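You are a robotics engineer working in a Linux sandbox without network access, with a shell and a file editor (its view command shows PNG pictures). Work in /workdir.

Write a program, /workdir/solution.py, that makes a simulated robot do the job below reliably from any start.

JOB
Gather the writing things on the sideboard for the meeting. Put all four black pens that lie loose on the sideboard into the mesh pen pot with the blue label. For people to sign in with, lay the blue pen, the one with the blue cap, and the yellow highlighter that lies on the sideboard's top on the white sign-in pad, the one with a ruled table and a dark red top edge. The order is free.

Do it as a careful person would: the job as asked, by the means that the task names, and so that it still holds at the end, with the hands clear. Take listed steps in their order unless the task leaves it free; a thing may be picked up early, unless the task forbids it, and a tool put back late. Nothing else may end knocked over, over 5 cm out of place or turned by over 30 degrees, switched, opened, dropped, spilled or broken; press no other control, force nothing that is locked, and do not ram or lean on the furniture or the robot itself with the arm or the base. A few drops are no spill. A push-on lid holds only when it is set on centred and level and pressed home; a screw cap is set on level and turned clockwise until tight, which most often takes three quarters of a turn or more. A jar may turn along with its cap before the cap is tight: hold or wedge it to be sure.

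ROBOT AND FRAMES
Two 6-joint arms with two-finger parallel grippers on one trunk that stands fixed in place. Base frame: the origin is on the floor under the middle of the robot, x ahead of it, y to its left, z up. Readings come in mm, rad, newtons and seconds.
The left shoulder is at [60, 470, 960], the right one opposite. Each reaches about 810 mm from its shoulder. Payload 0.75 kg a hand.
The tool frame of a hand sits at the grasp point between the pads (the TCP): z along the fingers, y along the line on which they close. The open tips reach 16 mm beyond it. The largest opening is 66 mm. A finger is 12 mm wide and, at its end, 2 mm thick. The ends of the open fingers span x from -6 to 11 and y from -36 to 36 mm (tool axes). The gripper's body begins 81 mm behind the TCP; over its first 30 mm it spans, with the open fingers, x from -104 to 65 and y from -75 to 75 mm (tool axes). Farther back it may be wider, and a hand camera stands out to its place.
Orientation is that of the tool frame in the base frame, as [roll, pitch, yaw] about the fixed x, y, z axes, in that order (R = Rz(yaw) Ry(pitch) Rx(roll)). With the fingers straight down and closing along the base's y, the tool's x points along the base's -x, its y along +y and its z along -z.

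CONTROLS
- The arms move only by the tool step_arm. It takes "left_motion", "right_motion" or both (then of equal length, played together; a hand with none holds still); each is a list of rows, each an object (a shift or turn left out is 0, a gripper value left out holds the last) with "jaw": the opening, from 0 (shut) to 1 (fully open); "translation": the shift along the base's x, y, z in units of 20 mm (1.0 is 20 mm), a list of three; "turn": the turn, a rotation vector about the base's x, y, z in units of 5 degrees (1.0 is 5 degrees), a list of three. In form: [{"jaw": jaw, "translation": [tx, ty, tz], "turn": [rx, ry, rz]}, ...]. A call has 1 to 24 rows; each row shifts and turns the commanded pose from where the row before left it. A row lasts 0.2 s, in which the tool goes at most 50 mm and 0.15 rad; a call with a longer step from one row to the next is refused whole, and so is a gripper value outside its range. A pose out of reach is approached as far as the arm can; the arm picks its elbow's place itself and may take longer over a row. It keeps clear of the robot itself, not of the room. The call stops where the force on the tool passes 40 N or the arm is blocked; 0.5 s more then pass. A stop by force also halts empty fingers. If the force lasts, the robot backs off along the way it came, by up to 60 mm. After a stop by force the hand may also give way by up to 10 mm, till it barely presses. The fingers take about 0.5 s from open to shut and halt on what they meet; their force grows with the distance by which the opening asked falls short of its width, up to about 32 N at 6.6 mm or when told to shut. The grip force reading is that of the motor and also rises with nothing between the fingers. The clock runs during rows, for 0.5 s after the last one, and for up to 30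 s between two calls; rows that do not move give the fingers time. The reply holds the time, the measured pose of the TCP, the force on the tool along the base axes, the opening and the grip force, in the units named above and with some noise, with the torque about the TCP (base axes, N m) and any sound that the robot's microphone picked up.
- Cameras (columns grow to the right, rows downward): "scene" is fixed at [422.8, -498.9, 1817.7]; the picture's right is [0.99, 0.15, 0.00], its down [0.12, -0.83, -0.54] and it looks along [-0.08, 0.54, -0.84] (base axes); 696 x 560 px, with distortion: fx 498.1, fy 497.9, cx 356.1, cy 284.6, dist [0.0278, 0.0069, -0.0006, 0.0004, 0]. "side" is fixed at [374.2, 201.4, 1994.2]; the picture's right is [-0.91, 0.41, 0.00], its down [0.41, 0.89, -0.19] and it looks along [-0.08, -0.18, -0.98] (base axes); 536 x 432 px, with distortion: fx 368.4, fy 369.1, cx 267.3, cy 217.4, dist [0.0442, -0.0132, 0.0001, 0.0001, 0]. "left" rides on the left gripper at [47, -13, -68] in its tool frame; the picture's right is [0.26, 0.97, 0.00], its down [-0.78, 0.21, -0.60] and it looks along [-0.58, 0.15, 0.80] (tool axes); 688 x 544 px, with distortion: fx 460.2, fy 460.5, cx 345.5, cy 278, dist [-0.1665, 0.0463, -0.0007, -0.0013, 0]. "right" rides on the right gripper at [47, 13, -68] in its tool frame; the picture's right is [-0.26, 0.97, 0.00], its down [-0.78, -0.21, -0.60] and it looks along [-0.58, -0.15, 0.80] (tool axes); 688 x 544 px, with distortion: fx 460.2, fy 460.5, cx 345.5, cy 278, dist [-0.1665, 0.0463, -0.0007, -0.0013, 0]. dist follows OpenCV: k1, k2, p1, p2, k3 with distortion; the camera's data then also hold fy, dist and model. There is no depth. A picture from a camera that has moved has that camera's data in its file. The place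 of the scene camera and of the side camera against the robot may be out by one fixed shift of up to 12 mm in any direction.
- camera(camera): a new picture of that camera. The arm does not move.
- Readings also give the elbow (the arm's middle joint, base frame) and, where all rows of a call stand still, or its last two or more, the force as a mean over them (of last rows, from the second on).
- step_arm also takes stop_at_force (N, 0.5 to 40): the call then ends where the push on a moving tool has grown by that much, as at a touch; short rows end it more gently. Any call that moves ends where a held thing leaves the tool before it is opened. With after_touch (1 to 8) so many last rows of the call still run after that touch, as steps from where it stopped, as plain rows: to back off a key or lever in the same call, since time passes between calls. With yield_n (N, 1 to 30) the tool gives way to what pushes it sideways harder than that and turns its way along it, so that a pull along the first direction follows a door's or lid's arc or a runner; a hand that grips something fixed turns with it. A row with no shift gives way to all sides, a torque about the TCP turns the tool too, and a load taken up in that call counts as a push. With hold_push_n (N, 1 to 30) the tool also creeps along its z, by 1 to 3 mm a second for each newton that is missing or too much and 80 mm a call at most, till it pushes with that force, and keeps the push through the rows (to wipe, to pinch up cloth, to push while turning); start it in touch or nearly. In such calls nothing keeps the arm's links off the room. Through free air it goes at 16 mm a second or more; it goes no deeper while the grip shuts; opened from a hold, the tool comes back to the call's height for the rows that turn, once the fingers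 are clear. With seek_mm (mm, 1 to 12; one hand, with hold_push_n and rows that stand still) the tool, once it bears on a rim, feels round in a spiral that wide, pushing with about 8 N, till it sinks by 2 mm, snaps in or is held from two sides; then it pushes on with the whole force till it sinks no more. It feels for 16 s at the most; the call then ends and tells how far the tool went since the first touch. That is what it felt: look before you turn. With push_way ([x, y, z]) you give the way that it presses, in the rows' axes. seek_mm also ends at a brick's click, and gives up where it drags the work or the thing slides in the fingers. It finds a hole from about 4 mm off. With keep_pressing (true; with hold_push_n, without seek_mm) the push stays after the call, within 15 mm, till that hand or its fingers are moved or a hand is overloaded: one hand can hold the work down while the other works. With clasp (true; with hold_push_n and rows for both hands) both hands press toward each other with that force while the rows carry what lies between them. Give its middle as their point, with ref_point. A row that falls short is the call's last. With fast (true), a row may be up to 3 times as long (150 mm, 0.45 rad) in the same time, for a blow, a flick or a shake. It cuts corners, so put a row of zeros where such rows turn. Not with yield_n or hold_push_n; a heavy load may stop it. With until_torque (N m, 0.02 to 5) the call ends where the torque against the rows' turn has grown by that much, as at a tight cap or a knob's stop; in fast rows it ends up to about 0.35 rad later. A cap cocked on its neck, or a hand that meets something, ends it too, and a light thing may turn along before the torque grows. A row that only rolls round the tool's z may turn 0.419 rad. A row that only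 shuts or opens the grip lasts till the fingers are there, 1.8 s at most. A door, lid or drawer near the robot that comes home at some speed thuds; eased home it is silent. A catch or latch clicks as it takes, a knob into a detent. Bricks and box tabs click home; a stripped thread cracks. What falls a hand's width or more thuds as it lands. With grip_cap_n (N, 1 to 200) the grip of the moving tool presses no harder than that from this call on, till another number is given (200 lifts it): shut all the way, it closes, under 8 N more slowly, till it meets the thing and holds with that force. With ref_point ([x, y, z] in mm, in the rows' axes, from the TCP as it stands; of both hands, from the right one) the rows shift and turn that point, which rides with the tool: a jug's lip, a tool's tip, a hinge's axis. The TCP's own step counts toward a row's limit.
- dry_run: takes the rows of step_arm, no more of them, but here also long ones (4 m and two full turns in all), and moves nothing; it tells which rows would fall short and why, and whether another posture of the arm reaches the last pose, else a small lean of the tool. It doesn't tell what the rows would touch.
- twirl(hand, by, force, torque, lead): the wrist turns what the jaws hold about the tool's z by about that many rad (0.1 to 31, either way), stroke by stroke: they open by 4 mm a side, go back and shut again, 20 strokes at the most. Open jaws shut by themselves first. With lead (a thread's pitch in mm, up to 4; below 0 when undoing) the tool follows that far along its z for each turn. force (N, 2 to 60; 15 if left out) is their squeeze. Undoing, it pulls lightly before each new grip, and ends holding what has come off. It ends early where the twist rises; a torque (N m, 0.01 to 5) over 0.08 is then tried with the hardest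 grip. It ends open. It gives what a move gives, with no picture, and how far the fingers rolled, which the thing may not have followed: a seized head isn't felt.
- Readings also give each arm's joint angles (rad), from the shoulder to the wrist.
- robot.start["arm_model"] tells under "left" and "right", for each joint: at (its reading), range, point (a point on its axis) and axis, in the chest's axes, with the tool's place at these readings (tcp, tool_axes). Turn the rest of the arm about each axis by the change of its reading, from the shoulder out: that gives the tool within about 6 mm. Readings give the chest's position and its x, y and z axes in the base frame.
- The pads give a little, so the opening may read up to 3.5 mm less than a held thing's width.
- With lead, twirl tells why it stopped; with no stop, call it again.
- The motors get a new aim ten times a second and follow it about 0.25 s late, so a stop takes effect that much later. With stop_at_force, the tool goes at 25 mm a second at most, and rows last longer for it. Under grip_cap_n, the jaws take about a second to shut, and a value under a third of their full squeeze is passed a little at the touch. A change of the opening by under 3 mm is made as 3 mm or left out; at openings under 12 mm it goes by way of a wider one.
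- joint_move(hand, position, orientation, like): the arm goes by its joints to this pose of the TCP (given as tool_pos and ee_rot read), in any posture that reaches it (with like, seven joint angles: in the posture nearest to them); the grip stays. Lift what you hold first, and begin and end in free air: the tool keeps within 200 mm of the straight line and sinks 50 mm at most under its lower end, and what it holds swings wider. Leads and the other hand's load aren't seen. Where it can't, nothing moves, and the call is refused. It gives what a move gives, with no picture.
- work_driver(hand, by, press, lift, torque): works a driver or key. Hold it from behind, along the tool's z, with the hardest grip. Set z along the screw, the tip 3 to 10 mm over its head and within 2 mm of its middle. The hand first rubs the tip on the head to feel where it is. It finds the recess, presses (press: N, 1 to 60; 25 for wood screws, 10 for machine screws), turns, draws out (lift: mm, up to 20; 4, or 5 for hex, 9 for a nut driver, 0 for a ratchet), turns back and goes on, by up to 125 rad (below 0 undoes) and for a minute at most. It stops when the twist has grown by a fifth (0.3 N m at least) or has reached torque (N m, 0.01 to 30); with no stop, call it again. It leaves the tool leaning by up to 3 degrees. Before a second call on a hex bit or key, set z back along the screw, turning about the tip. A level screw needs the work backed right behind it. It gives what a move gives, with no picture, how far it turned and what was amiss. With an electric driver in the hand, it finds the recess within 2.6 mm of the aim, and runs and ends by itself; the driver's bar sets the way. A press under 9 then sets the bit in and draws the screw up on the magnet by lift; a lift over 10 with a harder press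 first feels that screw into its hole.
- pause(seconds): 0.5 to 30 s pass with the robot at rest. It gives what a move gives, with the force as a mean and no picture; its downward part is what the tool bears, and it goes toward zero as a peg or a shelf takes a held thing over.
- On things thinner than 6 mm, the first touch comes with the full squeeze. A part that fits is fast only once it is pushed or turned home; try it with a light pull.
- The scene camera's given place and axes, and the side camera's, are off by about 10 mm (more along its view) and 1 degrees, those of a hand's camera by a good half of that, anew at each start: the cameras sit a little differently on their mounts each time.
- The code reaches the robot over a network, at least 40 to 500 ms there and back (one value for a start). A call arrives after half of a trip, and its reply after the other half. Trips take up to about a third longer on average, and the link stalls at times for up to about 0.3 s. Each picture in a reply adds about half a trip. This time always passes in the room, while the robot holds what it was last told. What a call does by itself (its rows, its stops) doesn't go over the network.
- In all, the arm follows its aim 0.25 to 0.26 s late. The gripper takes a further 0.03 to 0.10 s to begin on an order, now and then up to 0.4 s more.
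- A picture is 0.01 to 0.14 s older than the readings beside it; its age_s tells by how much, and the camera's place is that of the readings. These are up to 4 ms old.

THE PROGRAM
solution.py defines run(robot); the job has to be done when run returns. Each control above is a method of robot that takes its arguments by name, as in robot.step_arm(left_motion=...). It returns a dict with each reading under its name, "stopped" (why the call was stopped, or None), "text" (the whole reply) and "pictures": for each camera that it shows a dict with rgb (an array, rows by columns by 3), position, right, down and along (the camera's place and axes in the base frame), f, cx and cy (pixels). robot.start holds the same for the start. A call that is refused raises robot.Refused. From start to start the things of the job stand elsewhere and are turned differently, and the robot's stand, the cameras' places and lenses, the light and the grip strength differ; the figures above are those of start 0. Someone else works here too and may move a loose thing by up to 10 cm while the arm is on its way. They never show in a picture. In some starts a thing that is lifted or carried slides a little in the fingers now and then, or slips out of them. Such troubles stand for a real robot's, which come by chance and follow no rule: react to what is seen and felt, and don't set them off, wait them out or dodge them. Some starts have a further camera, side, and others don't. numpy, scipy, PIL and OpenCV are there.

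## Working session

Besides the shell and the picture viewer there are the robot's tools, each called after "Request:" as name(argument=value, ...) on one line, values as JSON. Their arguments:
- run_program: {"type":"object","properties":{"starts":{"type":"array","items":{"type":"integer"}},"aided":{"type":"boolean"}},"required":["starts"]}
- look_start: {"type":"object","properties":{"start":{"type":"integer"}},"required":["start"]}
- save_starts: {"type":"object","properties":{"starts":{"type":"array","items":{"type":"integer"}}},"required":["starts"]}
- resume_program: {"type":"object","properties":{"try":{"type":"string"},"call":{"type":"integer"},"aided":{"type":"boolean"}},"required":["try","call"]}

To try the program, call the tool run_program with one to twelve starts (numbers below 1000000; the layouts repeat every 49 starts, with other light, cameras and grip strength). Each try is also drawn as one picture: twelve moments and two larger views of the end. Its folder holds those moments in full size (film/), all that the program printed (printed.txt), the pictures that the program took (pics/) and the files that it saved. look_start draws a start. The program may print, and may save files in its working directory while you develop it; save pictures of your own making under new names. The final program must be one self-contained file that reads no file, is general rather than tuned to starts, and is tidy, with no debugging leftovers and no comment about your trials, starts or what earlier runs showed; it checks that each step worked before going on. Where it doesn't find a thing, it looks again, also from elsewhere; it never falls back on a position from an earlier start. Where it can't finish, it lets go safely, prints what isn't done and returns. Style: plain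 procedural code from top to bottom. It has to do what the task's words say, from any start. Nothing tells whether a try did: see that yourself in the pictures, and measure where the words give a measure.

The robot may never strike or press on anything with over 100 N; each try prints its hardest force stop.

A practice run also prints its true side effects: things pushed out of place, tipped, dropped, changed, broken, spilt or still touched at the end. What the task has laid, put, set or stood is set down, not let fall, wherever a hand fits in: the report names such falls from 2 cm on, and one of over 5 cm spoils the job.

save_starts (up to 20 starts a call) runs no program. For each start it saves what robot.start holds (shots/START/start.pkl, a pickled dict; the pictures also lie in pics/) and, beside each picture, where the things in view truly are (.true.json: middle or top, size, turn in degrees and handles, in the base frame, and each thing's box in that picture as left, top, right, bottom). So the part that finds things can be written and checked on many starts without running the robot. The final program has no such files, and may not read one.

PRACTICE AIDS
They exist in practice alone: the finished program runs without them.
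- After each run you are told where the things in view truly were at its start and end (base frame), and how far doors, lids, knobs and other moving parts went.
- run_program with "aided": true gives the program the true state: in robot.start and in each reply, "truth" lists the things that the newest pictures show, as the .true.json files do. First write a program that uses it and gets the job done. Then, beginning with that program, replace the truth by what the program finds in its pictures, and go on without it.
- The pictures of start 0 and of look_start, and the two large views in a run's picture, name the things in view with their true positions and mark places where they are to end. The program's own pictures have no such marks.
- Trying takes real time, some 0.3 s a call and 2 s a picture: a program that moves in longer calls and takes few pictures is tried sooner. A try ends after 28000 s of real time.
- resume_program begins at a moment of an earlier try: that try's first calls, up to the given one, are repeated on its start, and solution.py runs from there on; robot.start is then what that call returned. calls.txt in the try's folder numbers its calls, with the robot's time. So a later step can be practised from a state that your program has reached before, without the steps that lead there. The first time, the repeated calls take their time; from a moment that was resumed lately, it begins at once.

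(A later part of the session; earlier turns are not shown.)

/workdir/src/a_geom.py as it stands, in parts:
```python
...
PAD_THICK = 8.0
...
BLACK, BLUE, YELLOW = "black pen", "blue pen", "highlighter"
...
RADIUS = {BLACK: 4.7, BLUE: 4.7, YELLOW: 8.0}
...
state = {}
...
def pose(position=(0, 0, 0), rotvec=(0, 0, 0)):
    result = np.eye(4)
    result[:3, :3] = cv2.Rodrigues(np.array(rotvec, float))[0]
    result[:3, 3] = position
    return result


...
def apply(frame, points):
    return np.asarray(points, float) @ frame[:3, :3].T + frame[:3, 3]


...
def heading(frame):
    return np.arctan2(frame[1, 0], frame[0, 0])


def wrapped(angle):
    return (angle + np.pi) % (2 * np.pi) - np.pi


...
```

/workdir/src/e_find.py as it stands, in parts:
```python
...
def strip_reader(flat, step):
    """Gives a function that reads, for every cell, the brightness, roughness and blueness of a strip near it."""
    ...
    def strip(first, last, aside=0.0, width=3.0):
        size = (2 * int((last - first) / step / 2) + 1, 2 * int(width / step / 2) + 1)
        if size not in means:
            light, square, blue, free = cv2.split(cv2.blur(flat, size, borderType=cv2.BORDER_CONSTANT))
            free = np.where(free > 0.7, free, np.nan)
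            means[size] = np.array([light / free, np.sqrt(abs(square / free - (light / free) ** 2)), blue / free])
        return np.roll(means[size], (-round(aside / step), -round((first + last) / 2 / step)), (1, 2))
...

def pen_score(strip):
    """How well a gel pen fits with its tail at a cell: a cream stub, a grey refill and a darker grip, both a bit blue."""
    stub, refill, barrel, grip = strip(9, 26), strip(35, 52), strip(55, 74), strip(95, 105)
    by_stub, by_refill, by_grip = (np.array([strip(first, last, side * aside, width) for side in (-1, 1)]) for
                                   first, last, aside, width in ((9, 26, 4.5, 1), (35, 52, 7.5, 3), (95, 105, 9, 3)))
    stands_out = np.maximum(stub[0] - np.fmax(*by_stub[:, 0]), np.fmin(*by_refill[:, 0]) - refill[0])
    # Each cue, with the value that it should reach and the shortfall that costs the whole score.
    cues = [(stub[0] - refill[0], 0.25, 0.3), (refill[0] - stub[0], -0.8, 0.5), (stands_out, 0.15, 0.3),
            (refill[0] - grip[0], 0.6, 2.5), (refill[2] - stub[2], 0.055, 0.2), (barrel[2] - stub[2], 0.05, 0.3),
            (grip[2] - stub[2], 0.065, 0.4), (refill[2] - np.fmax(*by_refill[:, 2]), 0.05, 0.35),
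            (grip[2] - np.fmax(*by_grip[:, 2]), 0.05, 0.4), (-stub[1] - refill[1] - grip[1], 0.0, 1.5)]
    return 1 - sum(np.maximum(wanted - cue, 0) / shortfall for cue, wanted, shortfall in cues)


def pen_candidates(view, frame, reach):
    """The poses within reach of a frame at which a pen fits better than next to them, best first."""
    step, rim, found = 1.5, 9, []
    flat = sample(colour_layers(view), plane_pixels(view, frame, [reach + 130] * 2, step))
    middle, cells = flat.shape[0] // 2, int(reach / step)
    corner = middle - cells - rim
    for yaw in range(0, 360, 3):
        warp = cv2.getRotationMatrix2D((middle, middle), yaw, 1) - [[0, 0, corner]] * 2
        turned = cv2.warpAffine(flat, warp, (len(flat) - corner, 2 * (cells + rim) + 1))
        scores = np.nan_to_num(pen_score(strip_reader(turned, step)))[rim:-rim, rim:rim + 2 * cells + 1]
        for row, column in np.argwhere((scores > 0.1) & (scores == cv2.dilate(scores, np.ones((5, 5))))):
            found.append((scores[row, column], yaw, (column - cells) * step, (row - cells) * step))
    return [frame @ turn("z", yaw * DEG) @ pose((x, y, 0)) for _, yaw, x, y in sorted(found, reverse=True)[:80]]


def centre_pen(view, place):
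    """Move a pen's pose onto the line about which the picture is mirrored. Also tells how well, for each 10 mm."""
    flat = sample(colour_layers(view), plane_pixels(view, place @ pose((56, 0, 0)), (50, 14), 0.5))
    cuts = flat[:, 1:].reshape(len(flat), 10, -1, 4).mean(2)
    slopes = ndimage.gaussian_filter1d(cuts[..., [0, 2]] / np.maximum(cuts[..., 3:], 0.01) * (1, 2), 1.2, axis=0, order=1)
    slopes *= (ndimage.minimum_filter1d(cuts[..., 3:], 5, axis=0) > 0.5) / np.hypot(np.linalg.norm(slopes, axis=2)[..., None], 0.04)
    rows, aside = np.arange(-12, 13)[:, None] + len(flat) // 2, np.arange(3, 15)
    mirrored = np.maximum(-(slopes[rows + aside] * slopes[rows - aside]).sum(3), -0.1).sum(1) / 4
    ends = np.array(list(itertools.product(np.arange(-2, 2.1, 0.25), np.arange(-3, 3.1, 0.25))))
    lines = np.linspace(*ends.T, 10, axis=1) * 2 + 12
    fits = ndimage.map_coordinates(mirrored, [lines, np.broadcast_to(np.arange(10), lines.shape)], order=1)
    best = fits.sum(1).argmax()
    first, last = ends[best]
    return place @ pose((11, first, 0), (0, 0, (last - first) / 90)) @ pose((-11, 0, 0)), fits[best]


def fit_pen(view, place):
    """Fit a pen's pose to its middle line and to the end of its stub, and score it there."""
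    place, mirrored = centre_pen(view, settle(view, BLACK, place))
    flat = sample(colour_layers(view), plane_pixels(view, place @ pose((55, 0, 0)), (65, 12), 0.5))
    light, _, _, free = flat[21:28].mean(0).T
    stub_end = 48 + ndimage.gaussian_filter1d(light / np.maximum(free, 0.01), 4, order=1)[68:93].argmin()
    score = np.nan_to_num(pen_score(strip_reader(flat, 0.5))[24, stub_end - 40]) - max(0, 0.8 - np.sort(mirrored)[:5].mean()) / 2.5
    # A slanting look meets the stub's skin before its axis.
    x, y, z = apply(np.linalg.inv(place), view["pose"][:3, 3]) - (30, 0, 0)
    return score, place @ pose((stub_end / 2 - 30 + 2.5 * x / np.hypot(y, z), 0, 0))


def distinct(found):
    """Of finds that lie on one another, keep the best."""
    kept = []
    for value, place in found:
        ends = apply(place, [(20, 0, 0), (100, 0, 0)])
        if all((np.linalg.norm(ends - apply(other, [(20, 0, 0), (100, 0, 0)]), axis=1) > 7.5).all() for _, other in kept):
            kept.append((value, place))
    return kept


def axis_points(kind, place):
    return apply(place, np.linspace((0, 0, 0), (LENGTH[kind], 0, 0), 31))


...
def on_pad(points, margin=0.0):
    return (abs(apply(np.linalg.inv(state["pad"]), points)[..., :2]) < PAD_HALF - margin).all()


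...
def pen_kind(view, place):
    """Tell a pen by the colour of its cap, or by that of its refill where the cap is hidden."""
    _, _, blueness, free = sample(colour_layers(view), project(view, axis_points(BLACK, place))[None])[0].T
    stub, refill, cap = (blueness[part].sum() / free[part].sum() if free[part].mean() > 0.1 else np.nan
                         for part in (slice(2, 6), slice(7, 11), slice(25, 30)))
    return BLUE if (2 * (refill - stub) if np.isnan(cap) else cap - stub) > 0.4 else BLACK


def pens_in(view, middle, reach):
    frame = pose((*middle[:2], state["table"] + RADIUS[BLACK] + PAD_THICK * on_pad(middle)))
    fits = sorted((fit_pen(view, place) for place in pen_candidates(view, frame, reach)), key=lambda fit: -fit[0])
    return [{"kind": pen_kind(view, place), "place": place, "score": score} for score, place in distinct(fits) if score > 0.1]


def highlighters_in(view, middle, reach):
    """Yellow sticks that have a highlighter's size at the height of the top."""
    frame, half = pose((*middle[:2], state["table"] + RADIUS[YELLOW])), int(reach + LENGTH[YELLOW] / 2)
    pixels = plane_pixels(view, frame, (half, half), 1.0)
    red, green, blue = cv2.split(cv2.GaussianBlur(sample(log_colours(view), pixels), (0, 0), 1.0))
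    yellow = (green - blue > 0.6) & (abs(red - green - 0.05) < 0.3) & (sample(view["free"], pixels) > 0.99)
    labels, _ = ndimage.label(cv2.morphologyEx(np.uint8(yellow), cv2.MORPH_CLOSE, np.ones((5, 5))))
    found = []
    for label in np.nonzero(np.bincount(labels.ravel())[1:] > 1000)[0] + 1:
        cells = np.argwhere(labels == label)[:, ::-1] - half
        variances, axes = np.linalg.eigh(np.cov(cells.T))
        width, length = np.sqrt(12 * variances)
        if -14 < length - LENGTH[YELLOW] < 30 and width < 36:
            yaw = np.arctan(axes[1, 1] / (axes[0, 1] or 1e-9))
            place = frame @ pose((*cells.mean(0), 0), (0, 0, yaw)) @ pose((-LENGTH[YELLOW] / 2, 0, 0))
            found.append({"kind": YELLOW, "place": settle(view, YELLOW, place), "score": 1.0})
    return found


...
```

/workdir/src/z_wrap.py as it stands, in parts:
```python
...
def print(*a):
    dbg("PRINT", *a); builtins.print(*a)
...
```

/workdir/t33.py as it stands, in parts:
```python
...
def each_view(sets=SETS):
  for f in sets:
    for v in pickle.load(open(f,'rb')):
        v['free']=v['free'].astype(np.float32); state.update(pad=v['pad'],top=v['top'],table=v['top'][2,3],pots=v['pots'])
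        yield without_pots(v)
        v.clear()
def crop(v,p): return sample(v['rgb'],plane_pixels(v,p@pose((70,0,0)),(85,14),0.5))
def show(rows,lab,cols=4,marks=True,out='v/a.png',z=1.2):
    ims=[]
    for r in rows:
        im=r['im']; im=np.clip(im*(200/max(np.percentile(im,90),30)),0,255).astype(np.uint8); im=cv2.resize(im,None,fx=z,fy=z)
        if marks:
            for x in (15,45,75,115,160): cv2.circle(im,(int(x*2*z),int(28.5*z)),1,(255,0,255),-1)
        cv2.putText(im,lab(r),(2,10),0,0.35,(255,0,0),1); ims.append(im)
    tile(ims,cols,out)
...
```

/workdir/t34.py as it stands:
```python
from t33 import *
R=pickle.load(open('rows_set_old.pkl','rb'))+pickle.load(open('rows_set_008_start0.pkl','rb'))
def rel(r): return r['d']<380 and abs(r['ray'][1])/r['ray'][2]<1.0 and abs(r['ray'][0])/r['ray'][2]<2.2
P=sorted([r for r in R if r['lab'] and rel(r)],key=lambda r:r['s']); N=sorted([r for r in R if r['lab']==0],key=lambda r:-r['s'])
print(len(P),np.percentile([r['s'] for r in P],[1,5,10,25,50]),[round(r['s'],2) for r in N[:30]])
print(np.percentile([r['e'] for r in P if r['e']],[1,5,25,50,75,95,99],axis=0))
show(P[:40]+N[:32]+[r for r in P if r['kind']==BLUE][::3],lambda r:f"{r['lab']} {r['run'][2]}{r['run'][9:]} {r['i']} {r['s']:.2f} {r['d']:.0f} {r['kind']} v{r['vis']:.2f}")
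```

View /workdir/v/a.png

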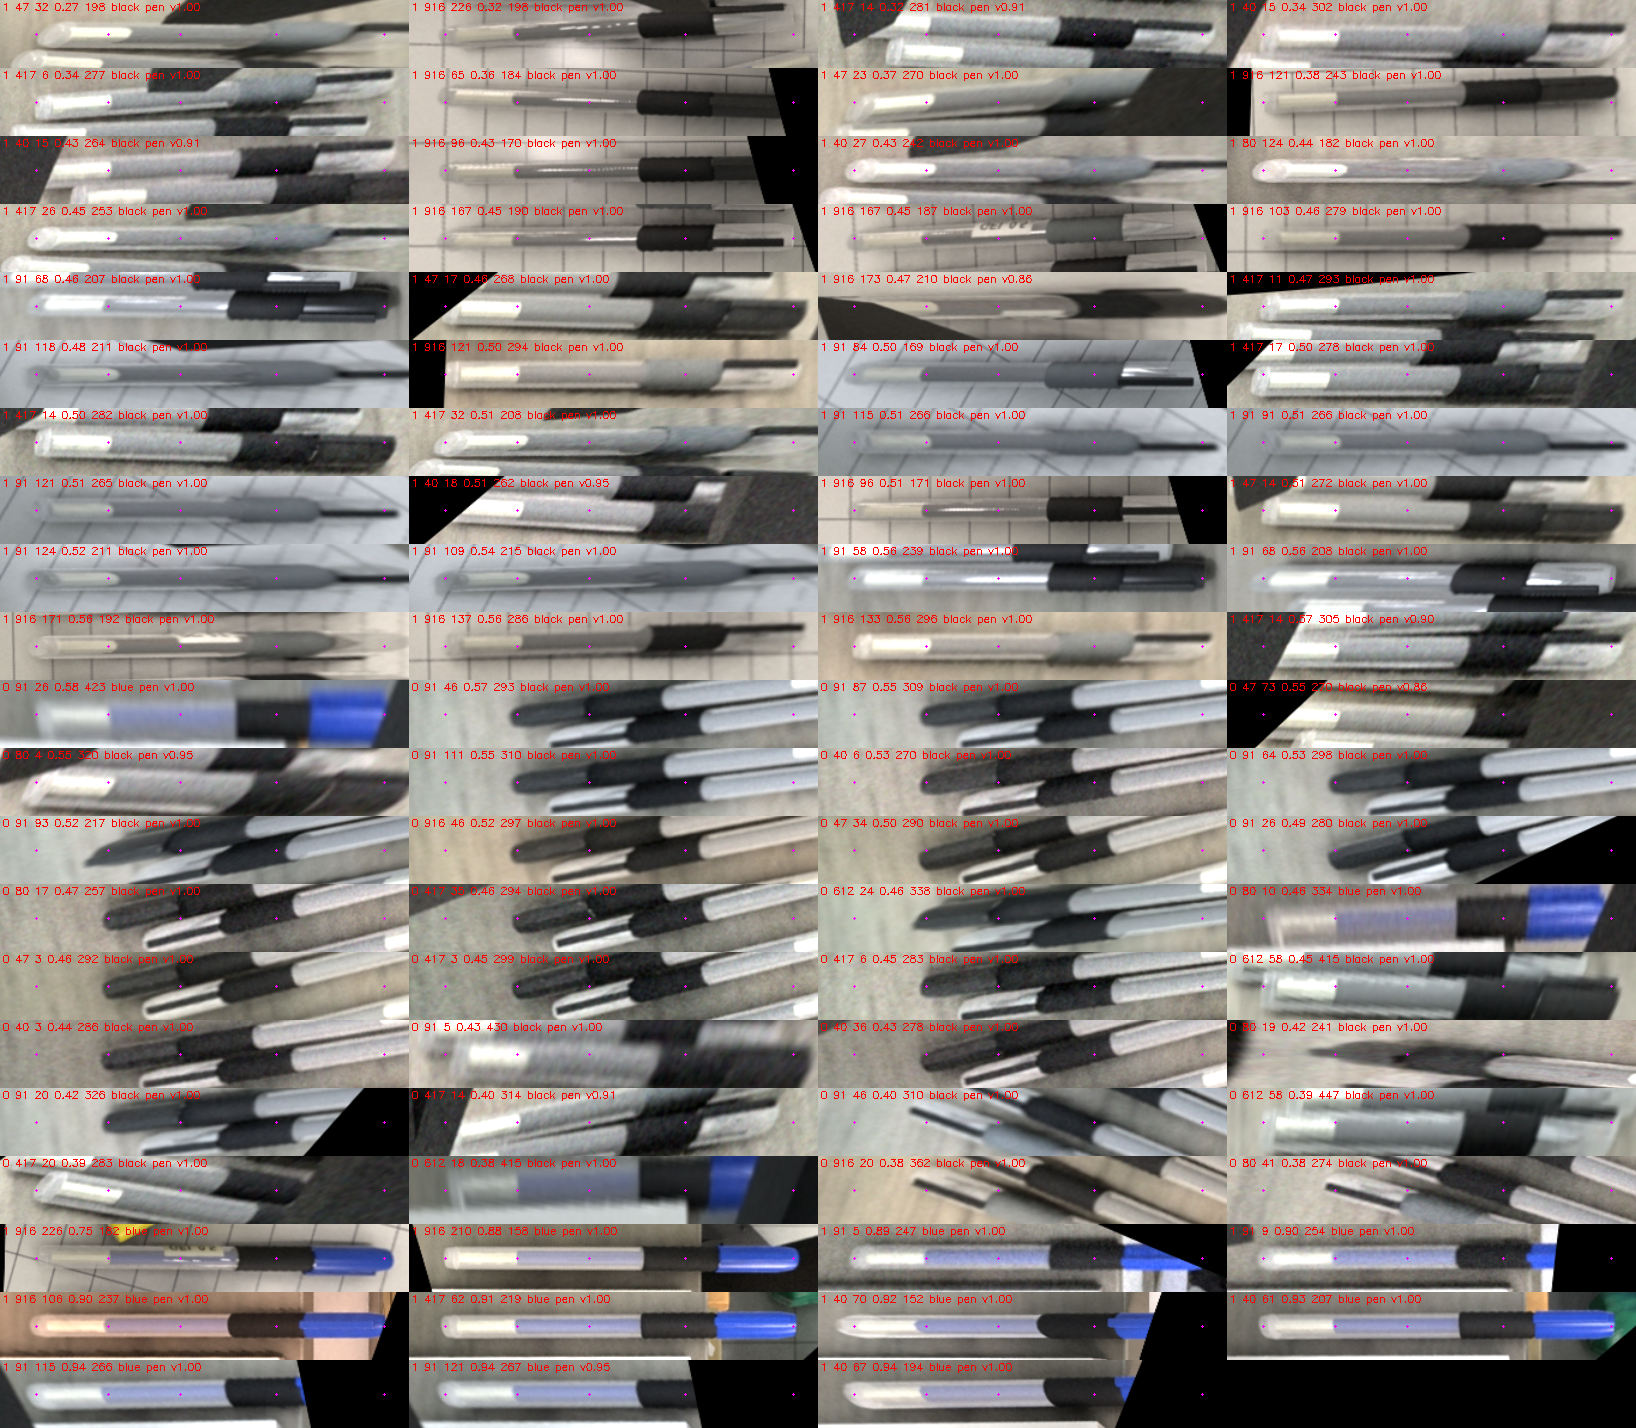

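```bash
cd /workdir; python - <<'EOF'
s=open('src/e_find.py').read()
a=s.index('def distinct(found)'); b=s.index('def axis_points')
s=s[:a]+s[b:]
s=s.replace("strip(55, 74), strip(95, 105)\n","strip(55, 74), strip(95, 105, 0, 6)\n")
s=s.replace('''    score = np.nan_to_num(pen_score(strip_reader(flat, 0.5))[24, stub_end - 40]) - max(0, 0.8 - np.sort(mirrored)[:5].mean()) / 2.5
''','''    score = (np.nan_to_num(pen_score(strip_reader(flat, 0.5))[24, stub_end - 40])
             - max(0, 0.8 - np.sort(mirrored)[:5].mean()) / 2.5 - max(0, 0.6 - mirrored[:2].mean()) / 2)
''')
a=s.index('def pens_in'); b=s.index('def highlighters_in')
s=s[:a]+'''def gap_between(thing, other):
    """The least distance between two things' axes, as seen from above."""
    first, second = (axis_points(each["kind"], each["place"])[:, :2] for each in (thing, other))
    return np.linalg.norm(first[:, None] - second, axis=2).min()


def pens_in(view, middle, reach):
    """The pens round a place. Of finds that lie across one another, the best is kept."""
    frame, pens = pose((*middle[:2], state["table"] + RADIUS[BLACK] + PAD_THICK * on_pad(middle))), []
    for score, place in sorted((fit_pen(view, place) for place in pen_candidates(view, frame, reach)), key=lambda fit: -fit[0]):
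        pen = {"kind": BLACK, "place": place, "score": score}
        if score > 0.15 and all(gap_between(pen, other) > 5.5 for other in pens):
            pens.append(dict(pen, kind=pen_kind(view, place)))
    return pens


'''+s[b:]
open('src/e_find.py','w').write(s)
EOF
export OMP_NUM_THREADS=1; python t33.py set_old.pkl & python t33.py set_008_start0.pkl set_009_start1.pkl set_009_start16.pkl; wait; python t34.py
```

```text
1.90982985496521 [6, 131, 3]
1.588477611541748 [6, 114, 1]
231 [0.22 0.32 0.41 0.61 0.77] [np.float64(0.42), np.float64(0.41), np.float64(0.4), np.float64(0.38), np.float64(0.37), np.float64(0.37), np.float64(0.32), np.float64(0.22), np.float64(0.17), np.float64(0.17), np.float64(0.16), np.float64(0.16)]
[[-2.74 -2.93 -2.4 ]
 [-2.02 -2.12 -1.54]
 [-0.37 -0.98 -0.17]
 [ 0.4  -0.23  0.19]
 [ 0.81  0.44  0.89]
 [ 1.43  1.18  1.56]
 [ 2.26  1.56  3.94]]
```

View /workdir/v/a.png

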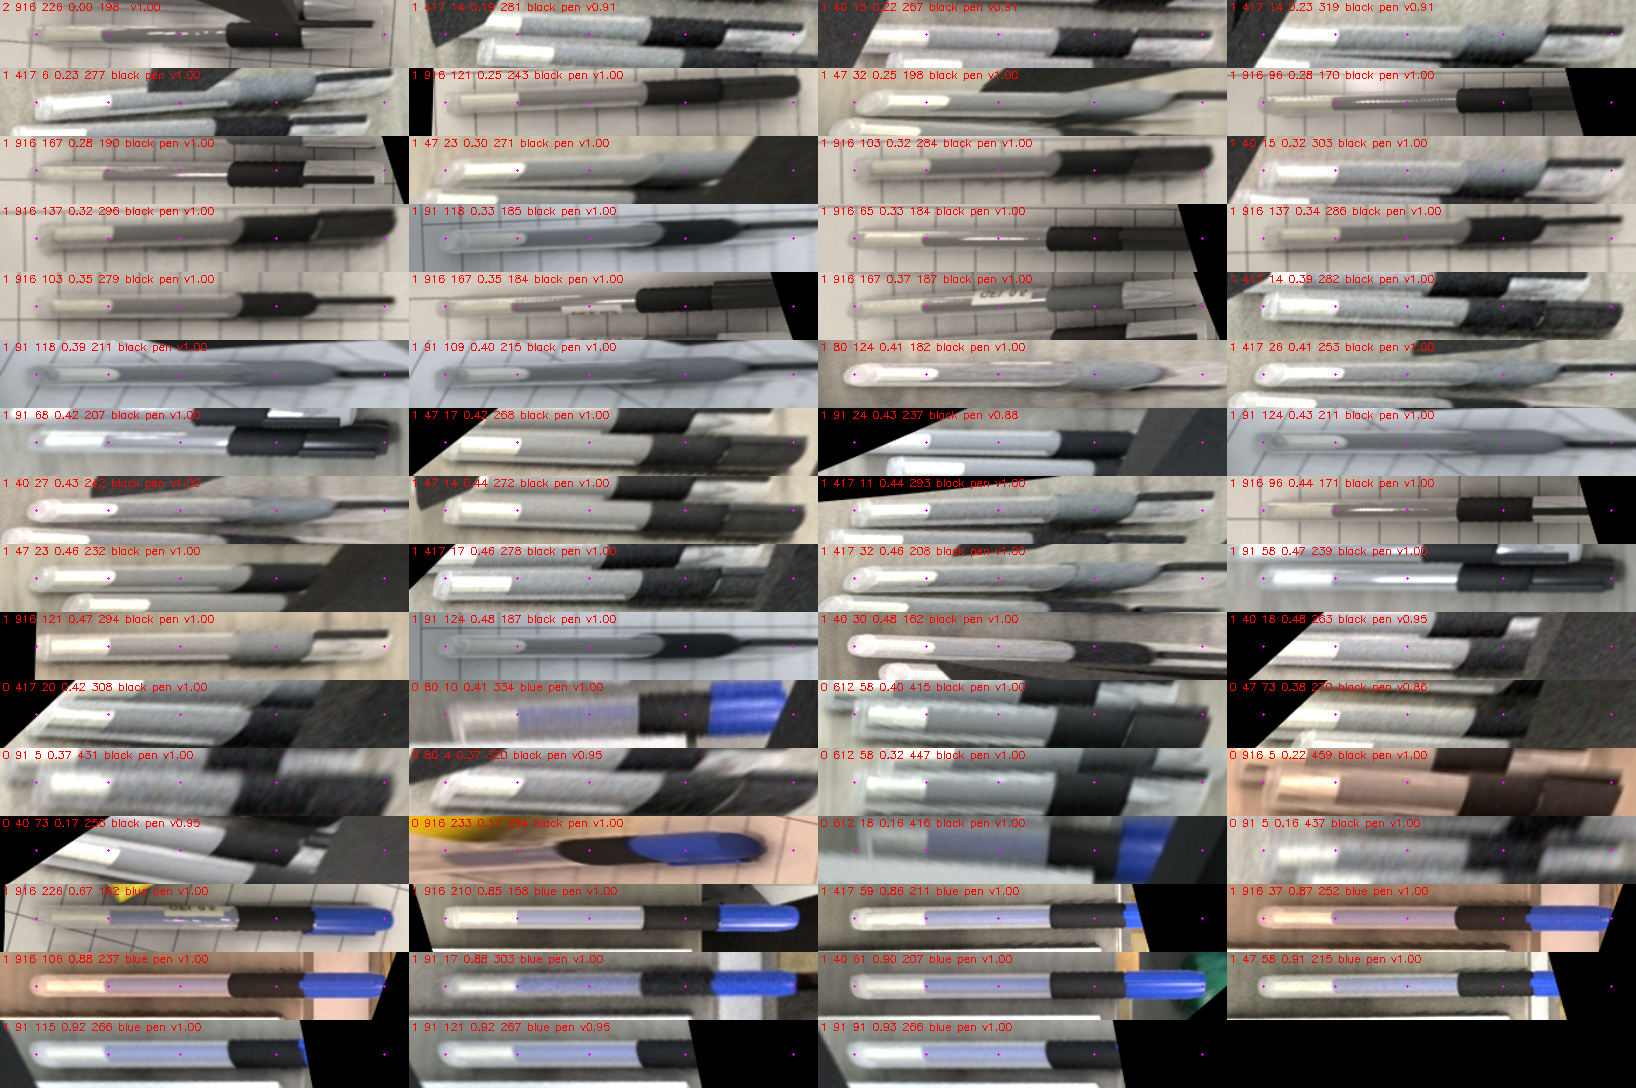

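```bash
cd /workdir; python - <<'EOF'
s=open('src/e_find.py').read()
a=s.index('def pen_score(strip)'); b=s.index('def pen_candidates')
s=s[:a]+'''def pen_score(strip):
    """How well a gel pen fits with its tail at a cell: a cream stub, then a grey refill and a darker grip."""
    def beside(first, last, aside, width=3.0):
        return np.array([strip(first, last, side * aside, width) for side in (-1, 1)])

    def tint(part, flanks):
        """On wood a pen shows as bluer than its flanks, and on paper as darker."""
        return np.maximum(part[2] - np.fmax(*flanks[:, 2]), (np.fmin(*flanks[:, 0]) - part[0]) / 8)

    stub, refill, barrel, grip = strip(9, 26), strip(35, 52), strip(55, 74), strip(94, 103, 0, 6)
    by_refill = beside(35, 52, 7.5)
    stands_out = np.maximum(stub[0] - np.fmax(*beside(9, 26, 4.5, 1)[:, 0]), np.fmin(*by_refill[:, 0]) - refill[0])
    # Each cue, with the value that it should reach and the shortfall that costs the whole score.
    cues = [(stub[0] - refill[0], 0.25, 0.3), (refill[0] - stub[0], -0.8, 0.5), (stands_out, 0.15, 0.3),
            (refill[0] - grip[0], 0.6, 2.5), (refill[2] - stub[2], 0.055, 0.2), (barrel[2] - stub[2], 0.05, 0.3),
            (grip[2] - stub[2], 0.065, 0.4), (tint(refill, by_refill), 0.05, 0.35),
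            (tint(grip, beside(94, 103, 9)), 0.05, 0.4), (-stub[1] - refill[1] - grip[1] / 2, 0.0, 1.5)]
    return 1 - sum(np.maximum(wanted - cue, 0) / shortfall for cue, wanted, shortfall in cues)


'''+s[b:]
open('src/e_find.py','w').write(s)
EOF
cat > t35.py <<'EOF'
from t33 import *
rows=[]
for v in each_view(['set_009_start16.pkl','set_009_start1.pkl']):
    if (v['run'][9:],v['i']) in (('16',121),('16',103),('16',137),('16',226),('16',167),('1',118),('16',65)):
      for t in v['pens']:
        if on_pad(apply(t,(60,0,0))):
            c=pen_candidates(v,pose(t[:3,3]),15); print(v['i'],len(c))
            for p in [q for q in c if abs(wrapped(heading(q)-heading(t)))<0.3][:2]:
                q,m=centre_pen(v,p); q2,m2=centre_pen(v,q); s,r=fit_pen(v,p); print('  ',m,m2.sum()-m.sum(),round(s,2))
                rows+=[dict(im=crop(v,x),t=f"{v['i']} {n}") for x,n in ((p,'cand'),(q,'centred'),(q2,'twice'),(t,'true'))]
show(rows,lambda r:r['t'])
EOF
python t35.py
```

```text
65 9
   [0.63 0.79 0.3  0.22 0.29 0.68 0.41 0.9  1.45 1.61] 0.40362324483671497 0.49
   [0.25 0.42 0.44 0.52 0.42 0.29 0.13 1.13 1.34 1.62] 0.0 0.24
103 10
   [0.31 0.34 0.37 0.97 0.93 0.9  0.91 0.97 1.33 0.91] 1.537369447197804 0.01
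   [0.34 0.23 0.85 0.86 0.83 0.86 0.86 1.27 1.43 1.33] 1.5112117339427869 0.14
103 15
   [0.28 0.23 0.4  0.87 0.99 0.99 1.08 1.04 1.95 1.79] 0.028977654922069718 0.54
   [0.27 0.29 0.39 0.83 1.01 0.98 1.06 1.01 1.86 1.67] 0.15490891420504127 0.54
121 12
   [0.45 0.75 0.54 0.74 0.54 0.38 0.41 0.3  1.7  1.64] 0.40573292691980267 0.68
   [0.55 0.74 0.25 0.62 0.48 0.41 0.46 0.21 1.59 1.57] 0.3634789810102914 0.66
121 17
   [0.32 0.55 0.23 0.6  0.59 0.7  0.77 0.84 1.29 1.4 ] 0.14357371193443846 0.51
   [0.49 0.48 0.28 0.61 0.65 0.78 0.88 0.93 1.36 1.3 ] 0.12325022495529225 0.52
137 8
   [0.35 0.19 0.71 0.86 0.98 1.06 1.03 1.57 1.27 1.17] 0.2857608856433025 0.58
   [0.22 0.32 0.4  0.85 0.99 1.   1.02 1.32 1.06 0.78] 0.5843513782854703 0.41
137 12
   [0.32 0.36 0.48 0.98 1.08 1.19 1.2  1.11 2.08 1.81] 1.5218355819590101 0.15
   [0.81 0.74 0.75 0.95 1.07 1.05 1.04 0.88 1.88 1.74] 1.4654812976901894 0.44
167 19
   [0.15 0.42 0.5  0.3  0.04 0.64 1.02 0.57 1.24 1.54] 0.0 0.12
   [0.3  0.44 0.67 0.62 0.91 1.05 1.11 0.84 0.31 0.29] 0.13147059187150223 0.31
167 21
   [0.11 0.37 0.55 0.81 0.86 0.73 1.01 1.13 0.47 0.7 ] 0.15299077182744547 0.28
   [-0.16 -0.12  0.73  0.92  0.75  0.7   0.36  1.05  1.69  1.74] 0.09327856211918117 -0.57
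167 19
   [0.52 0.53 0.23 0.55 0.85 0.15 1.05 0.47 1.16 0.83] 0.31899187147218466 0.52
   [0.14 0.42 0.49 0.29 0.05 0.65 0.92 1.14 1.39 1.46] 0.0745795546336927 0.05
226 18
   [ 0.17  0.5   0.12  0.5  -0.08  0.45  0.47 -0.13  0.35  1.39] 1.7087853090819012 0.17
   [0.35 0.28 0.08 0.85 0.91 0.92 0.84 1.44 1.57 1.44] 0.32499984755614086 0.52
226 13
   [ 0.1  -0.09  0.56  0.95  1.06  1.09  1.07  1.16  1.61  1.52] 0.5140587364441309 0.15
   [ 0.39  0.1   0.57  0.89  1.13  1.03  0.69  0.98  0.73 -0.03] 2.9134366715606292 0.21
226 10
   [ 0.08  0.66  0.01  0.54 -0.03  0.53  0.42  0.2   1.2   1.45] -0.11254329205079383 0.02
   [ 0.37  0.46  0.61  0.68  0.2  -0.05  0.4  -0.03 -0.02  0.44] 1.6523981550291587 0.21
226 7
   [0.72 0.99 1.   1.42 1.69 1.26 1.02 1.38 1.48 1.51] 0.0 0.85
   [0.36 0.9  0.51 1.41 1.72 1.03 0.77 1.36 1.55 1.61] -0.08371972444145648 0.82
118 7
   [0.29 0.56 0.67 0.99 1.03 0.85 0.59 0.81 0.83 0.93] 0.33828825018069164 0.51
   [0.29 0.55 0.63 1.01 1.07 0.84 0.62 0.74 0.89 0.97] 0.27421365649033635 0.5
118 5
   [-0.06  0.03  0.84  0.96  0.93  0.88  0.89  0.98  1.69  1.77] 0.92190107243208 0.4
   [0.29 0.3  0.28 0.64 0.71 0.85 0.71 1.02 1.03 1.55] 0.7146926074711999 0.59
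```

View /workdir/v/a.png

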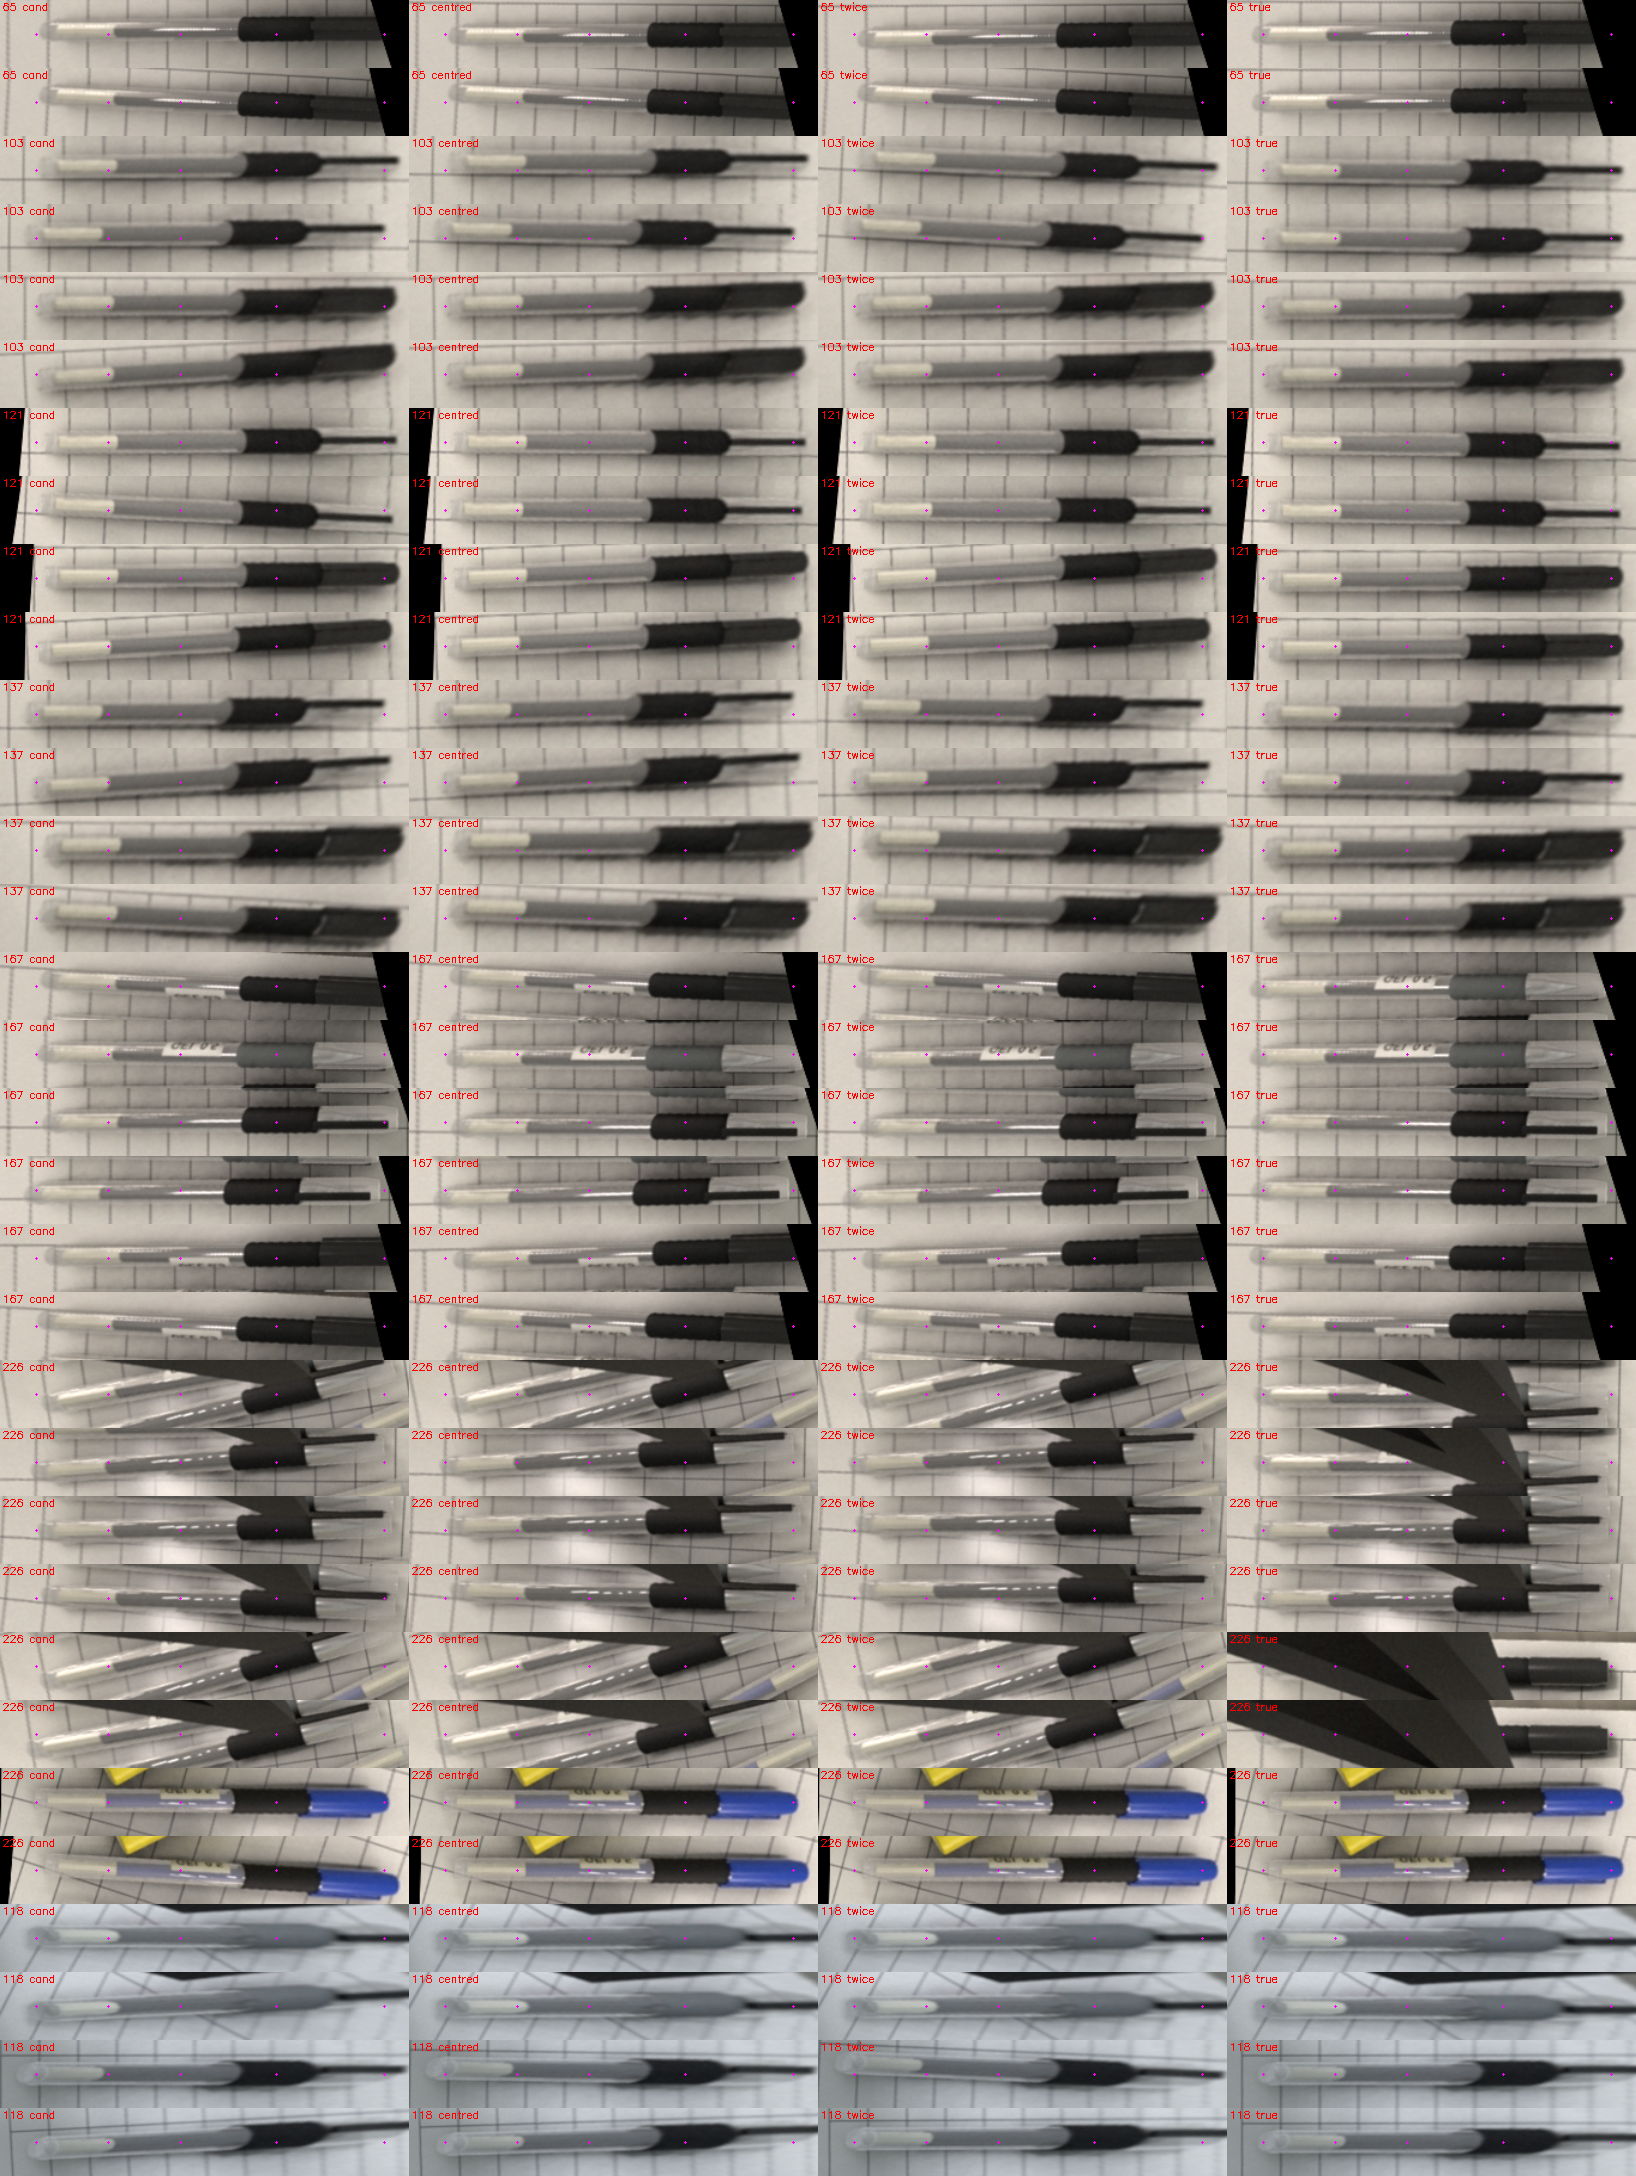

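```bash
cd /workdir; python - <<'EOF'
s=open('src/e_find.py').read()
s=s.replace('''    slopes *= (ndimage.minimum_filter1d(cuts[..., 3:], 5, axis=0) > 0.5) / np.hypot(np.linalg.norm(slopes, axis=2)[..., None], 0.04)
''','''    slopes *= ndimage.minimum_filter1d(cuts[..., 3:], 5, axis=0) > 0.5
    steep = np.linalg.norm(slopes, axis=2, keepdims=True)
    sharp = steep / (ndimage.maximum_filter1d(steep, 7, axis=0) + 1e-6)  # edges count, and soft shadows don't
    slopes *= sharp / np.hypot(steep, 0.04)
''')
s=s.replace("max(0, 0.8 - np.sort(mirrored)[:5].mean()) / 2.5 - max(0, 0.6 - mirrored[:2].mean()) / 2)","max(0, 0.4 - np.sort(mirrored)[:5].mean()) / 1.3 - max(0, 0.25 - mirrored[:2].mean()))")
open('src/e_find.py','w').write(s)
EOF
python t35.py | head -30; export OMP_NUM_THREADS=1; python t33.py set_old.pkl & python t33.py set_008_start0.pkl set_009_start1.pkl set_009_start16.pkl; wait; python t34.py
```

```text
65 9
   [0.33 0.48 0.14 0.08 0.13 0.36 0.39 0.58 0.55 0.54] 0.0 0.53
   [ 0.27 -0.01  0.22  0.46  0.1   0.07  0.19  0.63  0.53  0.59] 0.009011916037000134 0.42
103 10
   [0.15 0.13 0.23 0.53 0.48 0.45 0.37 0.54 0.82 0.43] 0.7737028375494068 -0.01
   [0.4  0.43 0.24 0.31 0.35 0.41 0.32 0.77 0.88 0.82] 0.0 0.62
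103 15
   [0.21 0.16 0.31 0.52 0.61 0.59 0.59 0.47 1.15 0.94] 0.0911797409756776 0.69
   [0.16 0.21 0.28 0.45 0.64 0.58 0.59 0.45 1.17 0.93] 0.04335166750276187 0.66
121 12
   [0.36 0.53 0.35 0.41 0.34 0.28 0.3  0.18 0.73 0.7 ] 0.37301211739616935 0.75
   [0.36 0.41 0.18 0.38 0.33 0.29 0.34 0.11 0.65 0.64] 0.4631251125653928 0.71
121 17
   [0.23 0.39 0.21 0.52 0.47 0.37 0.35 0.18 0.7  0.67] 0.0 0.54
   [0.38 0.34 0.12 0.38 0.4  0.38 0.41 0.62 0.64 0.48] 0.0 0.55
137 8
   [0.23 0.09 0.41 0.5  0.56 0.47 0.36 0.65 0.68 0.56] 0.07415846701636397 0.65
   [0.09 0.17 0.02 0.21 0.51 0.56 0.44 0.38 0.62 0.57] 0.6281116182901632 0.51
137 12
   [0.15 0.17 0.09 0.64 0.63 0.59 0.59 0.53 1.26 1.14] 0.13040713301256002 0.64
   [0.51 0.41 0.38 0.41 0.5  0.6  0.61 0.57 0.91 0.82] 0.8213468325820141 0.44
167 19
   [0.02 0.23 0.27 0.18 0.12 0.32 0.54 0.19 0.43 0.59] 0.2181882289302277 0.01
   [0.17 0.22 0.42 0.33 0.55 0.52 0.6  0.46 0.07 0.1 ] 0.18606394250959513 0.36
167 21
   [0.24 0.39 0.45 0.24 0.34 0.35 0.63 0.59 0.02 0.02] 0.2897607229783383 0.5
   [-0.06 -0.01  0.5   0.6   0.44  0.61  0.6   0.05  0.27  0.32] 0.0 -0.13
167 19
   [0.32 0.27 0.14 0.34 0.57 0.03 0.67 0.27 0.4  0.4 ] 0.12715910820272258 0.58
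   [0.04 0.25 0.26 0.16 0.04 0.26 0.48 0.69 0.53 0.48] 0.1402116715347801 0.28
1.5136635303497314 [25, 135, 2]
1.3098869323730469 [31, 111, 3]
230 [0.22 0.45 0.54 0.68 0.81] [np.float64(0.62), np.float64(0.62), np.float64(0.56), np.float64(0.56), np.float64(0.55), np.float64(0.54), np.float64(0.52), np.float64(0.52), np.float64(0.47), np.float64(0.47), np.float64(0.45), np.float64(0.45), np.float64(0.45), np.float64(0.43), np.float64(0.43), np.float64(0.43), np.float64(0.4), np.float64(0.4), np.float64(0.39), np.float64(0.38), np.float64(0.38), np.float64(0.36), np.float64(0.36), np.float64(0.36), np.float32(0.35), np.float64(0.35), np.float64(0.34), np.float64(0.33), np.float64(0.32), np.float64(0.32)]
[[-2.55 -2.95 -1.98]
 [-2.01 -2.12 -1.08]
 [-0.36 -0.99 -0.17]
 [ 0.44 -0.25  0.19]
 [ 0.84  0.5   0.89]
 [ 1.45  1.11  2.13]
 [ 1.93  1.98  5.58]]
```

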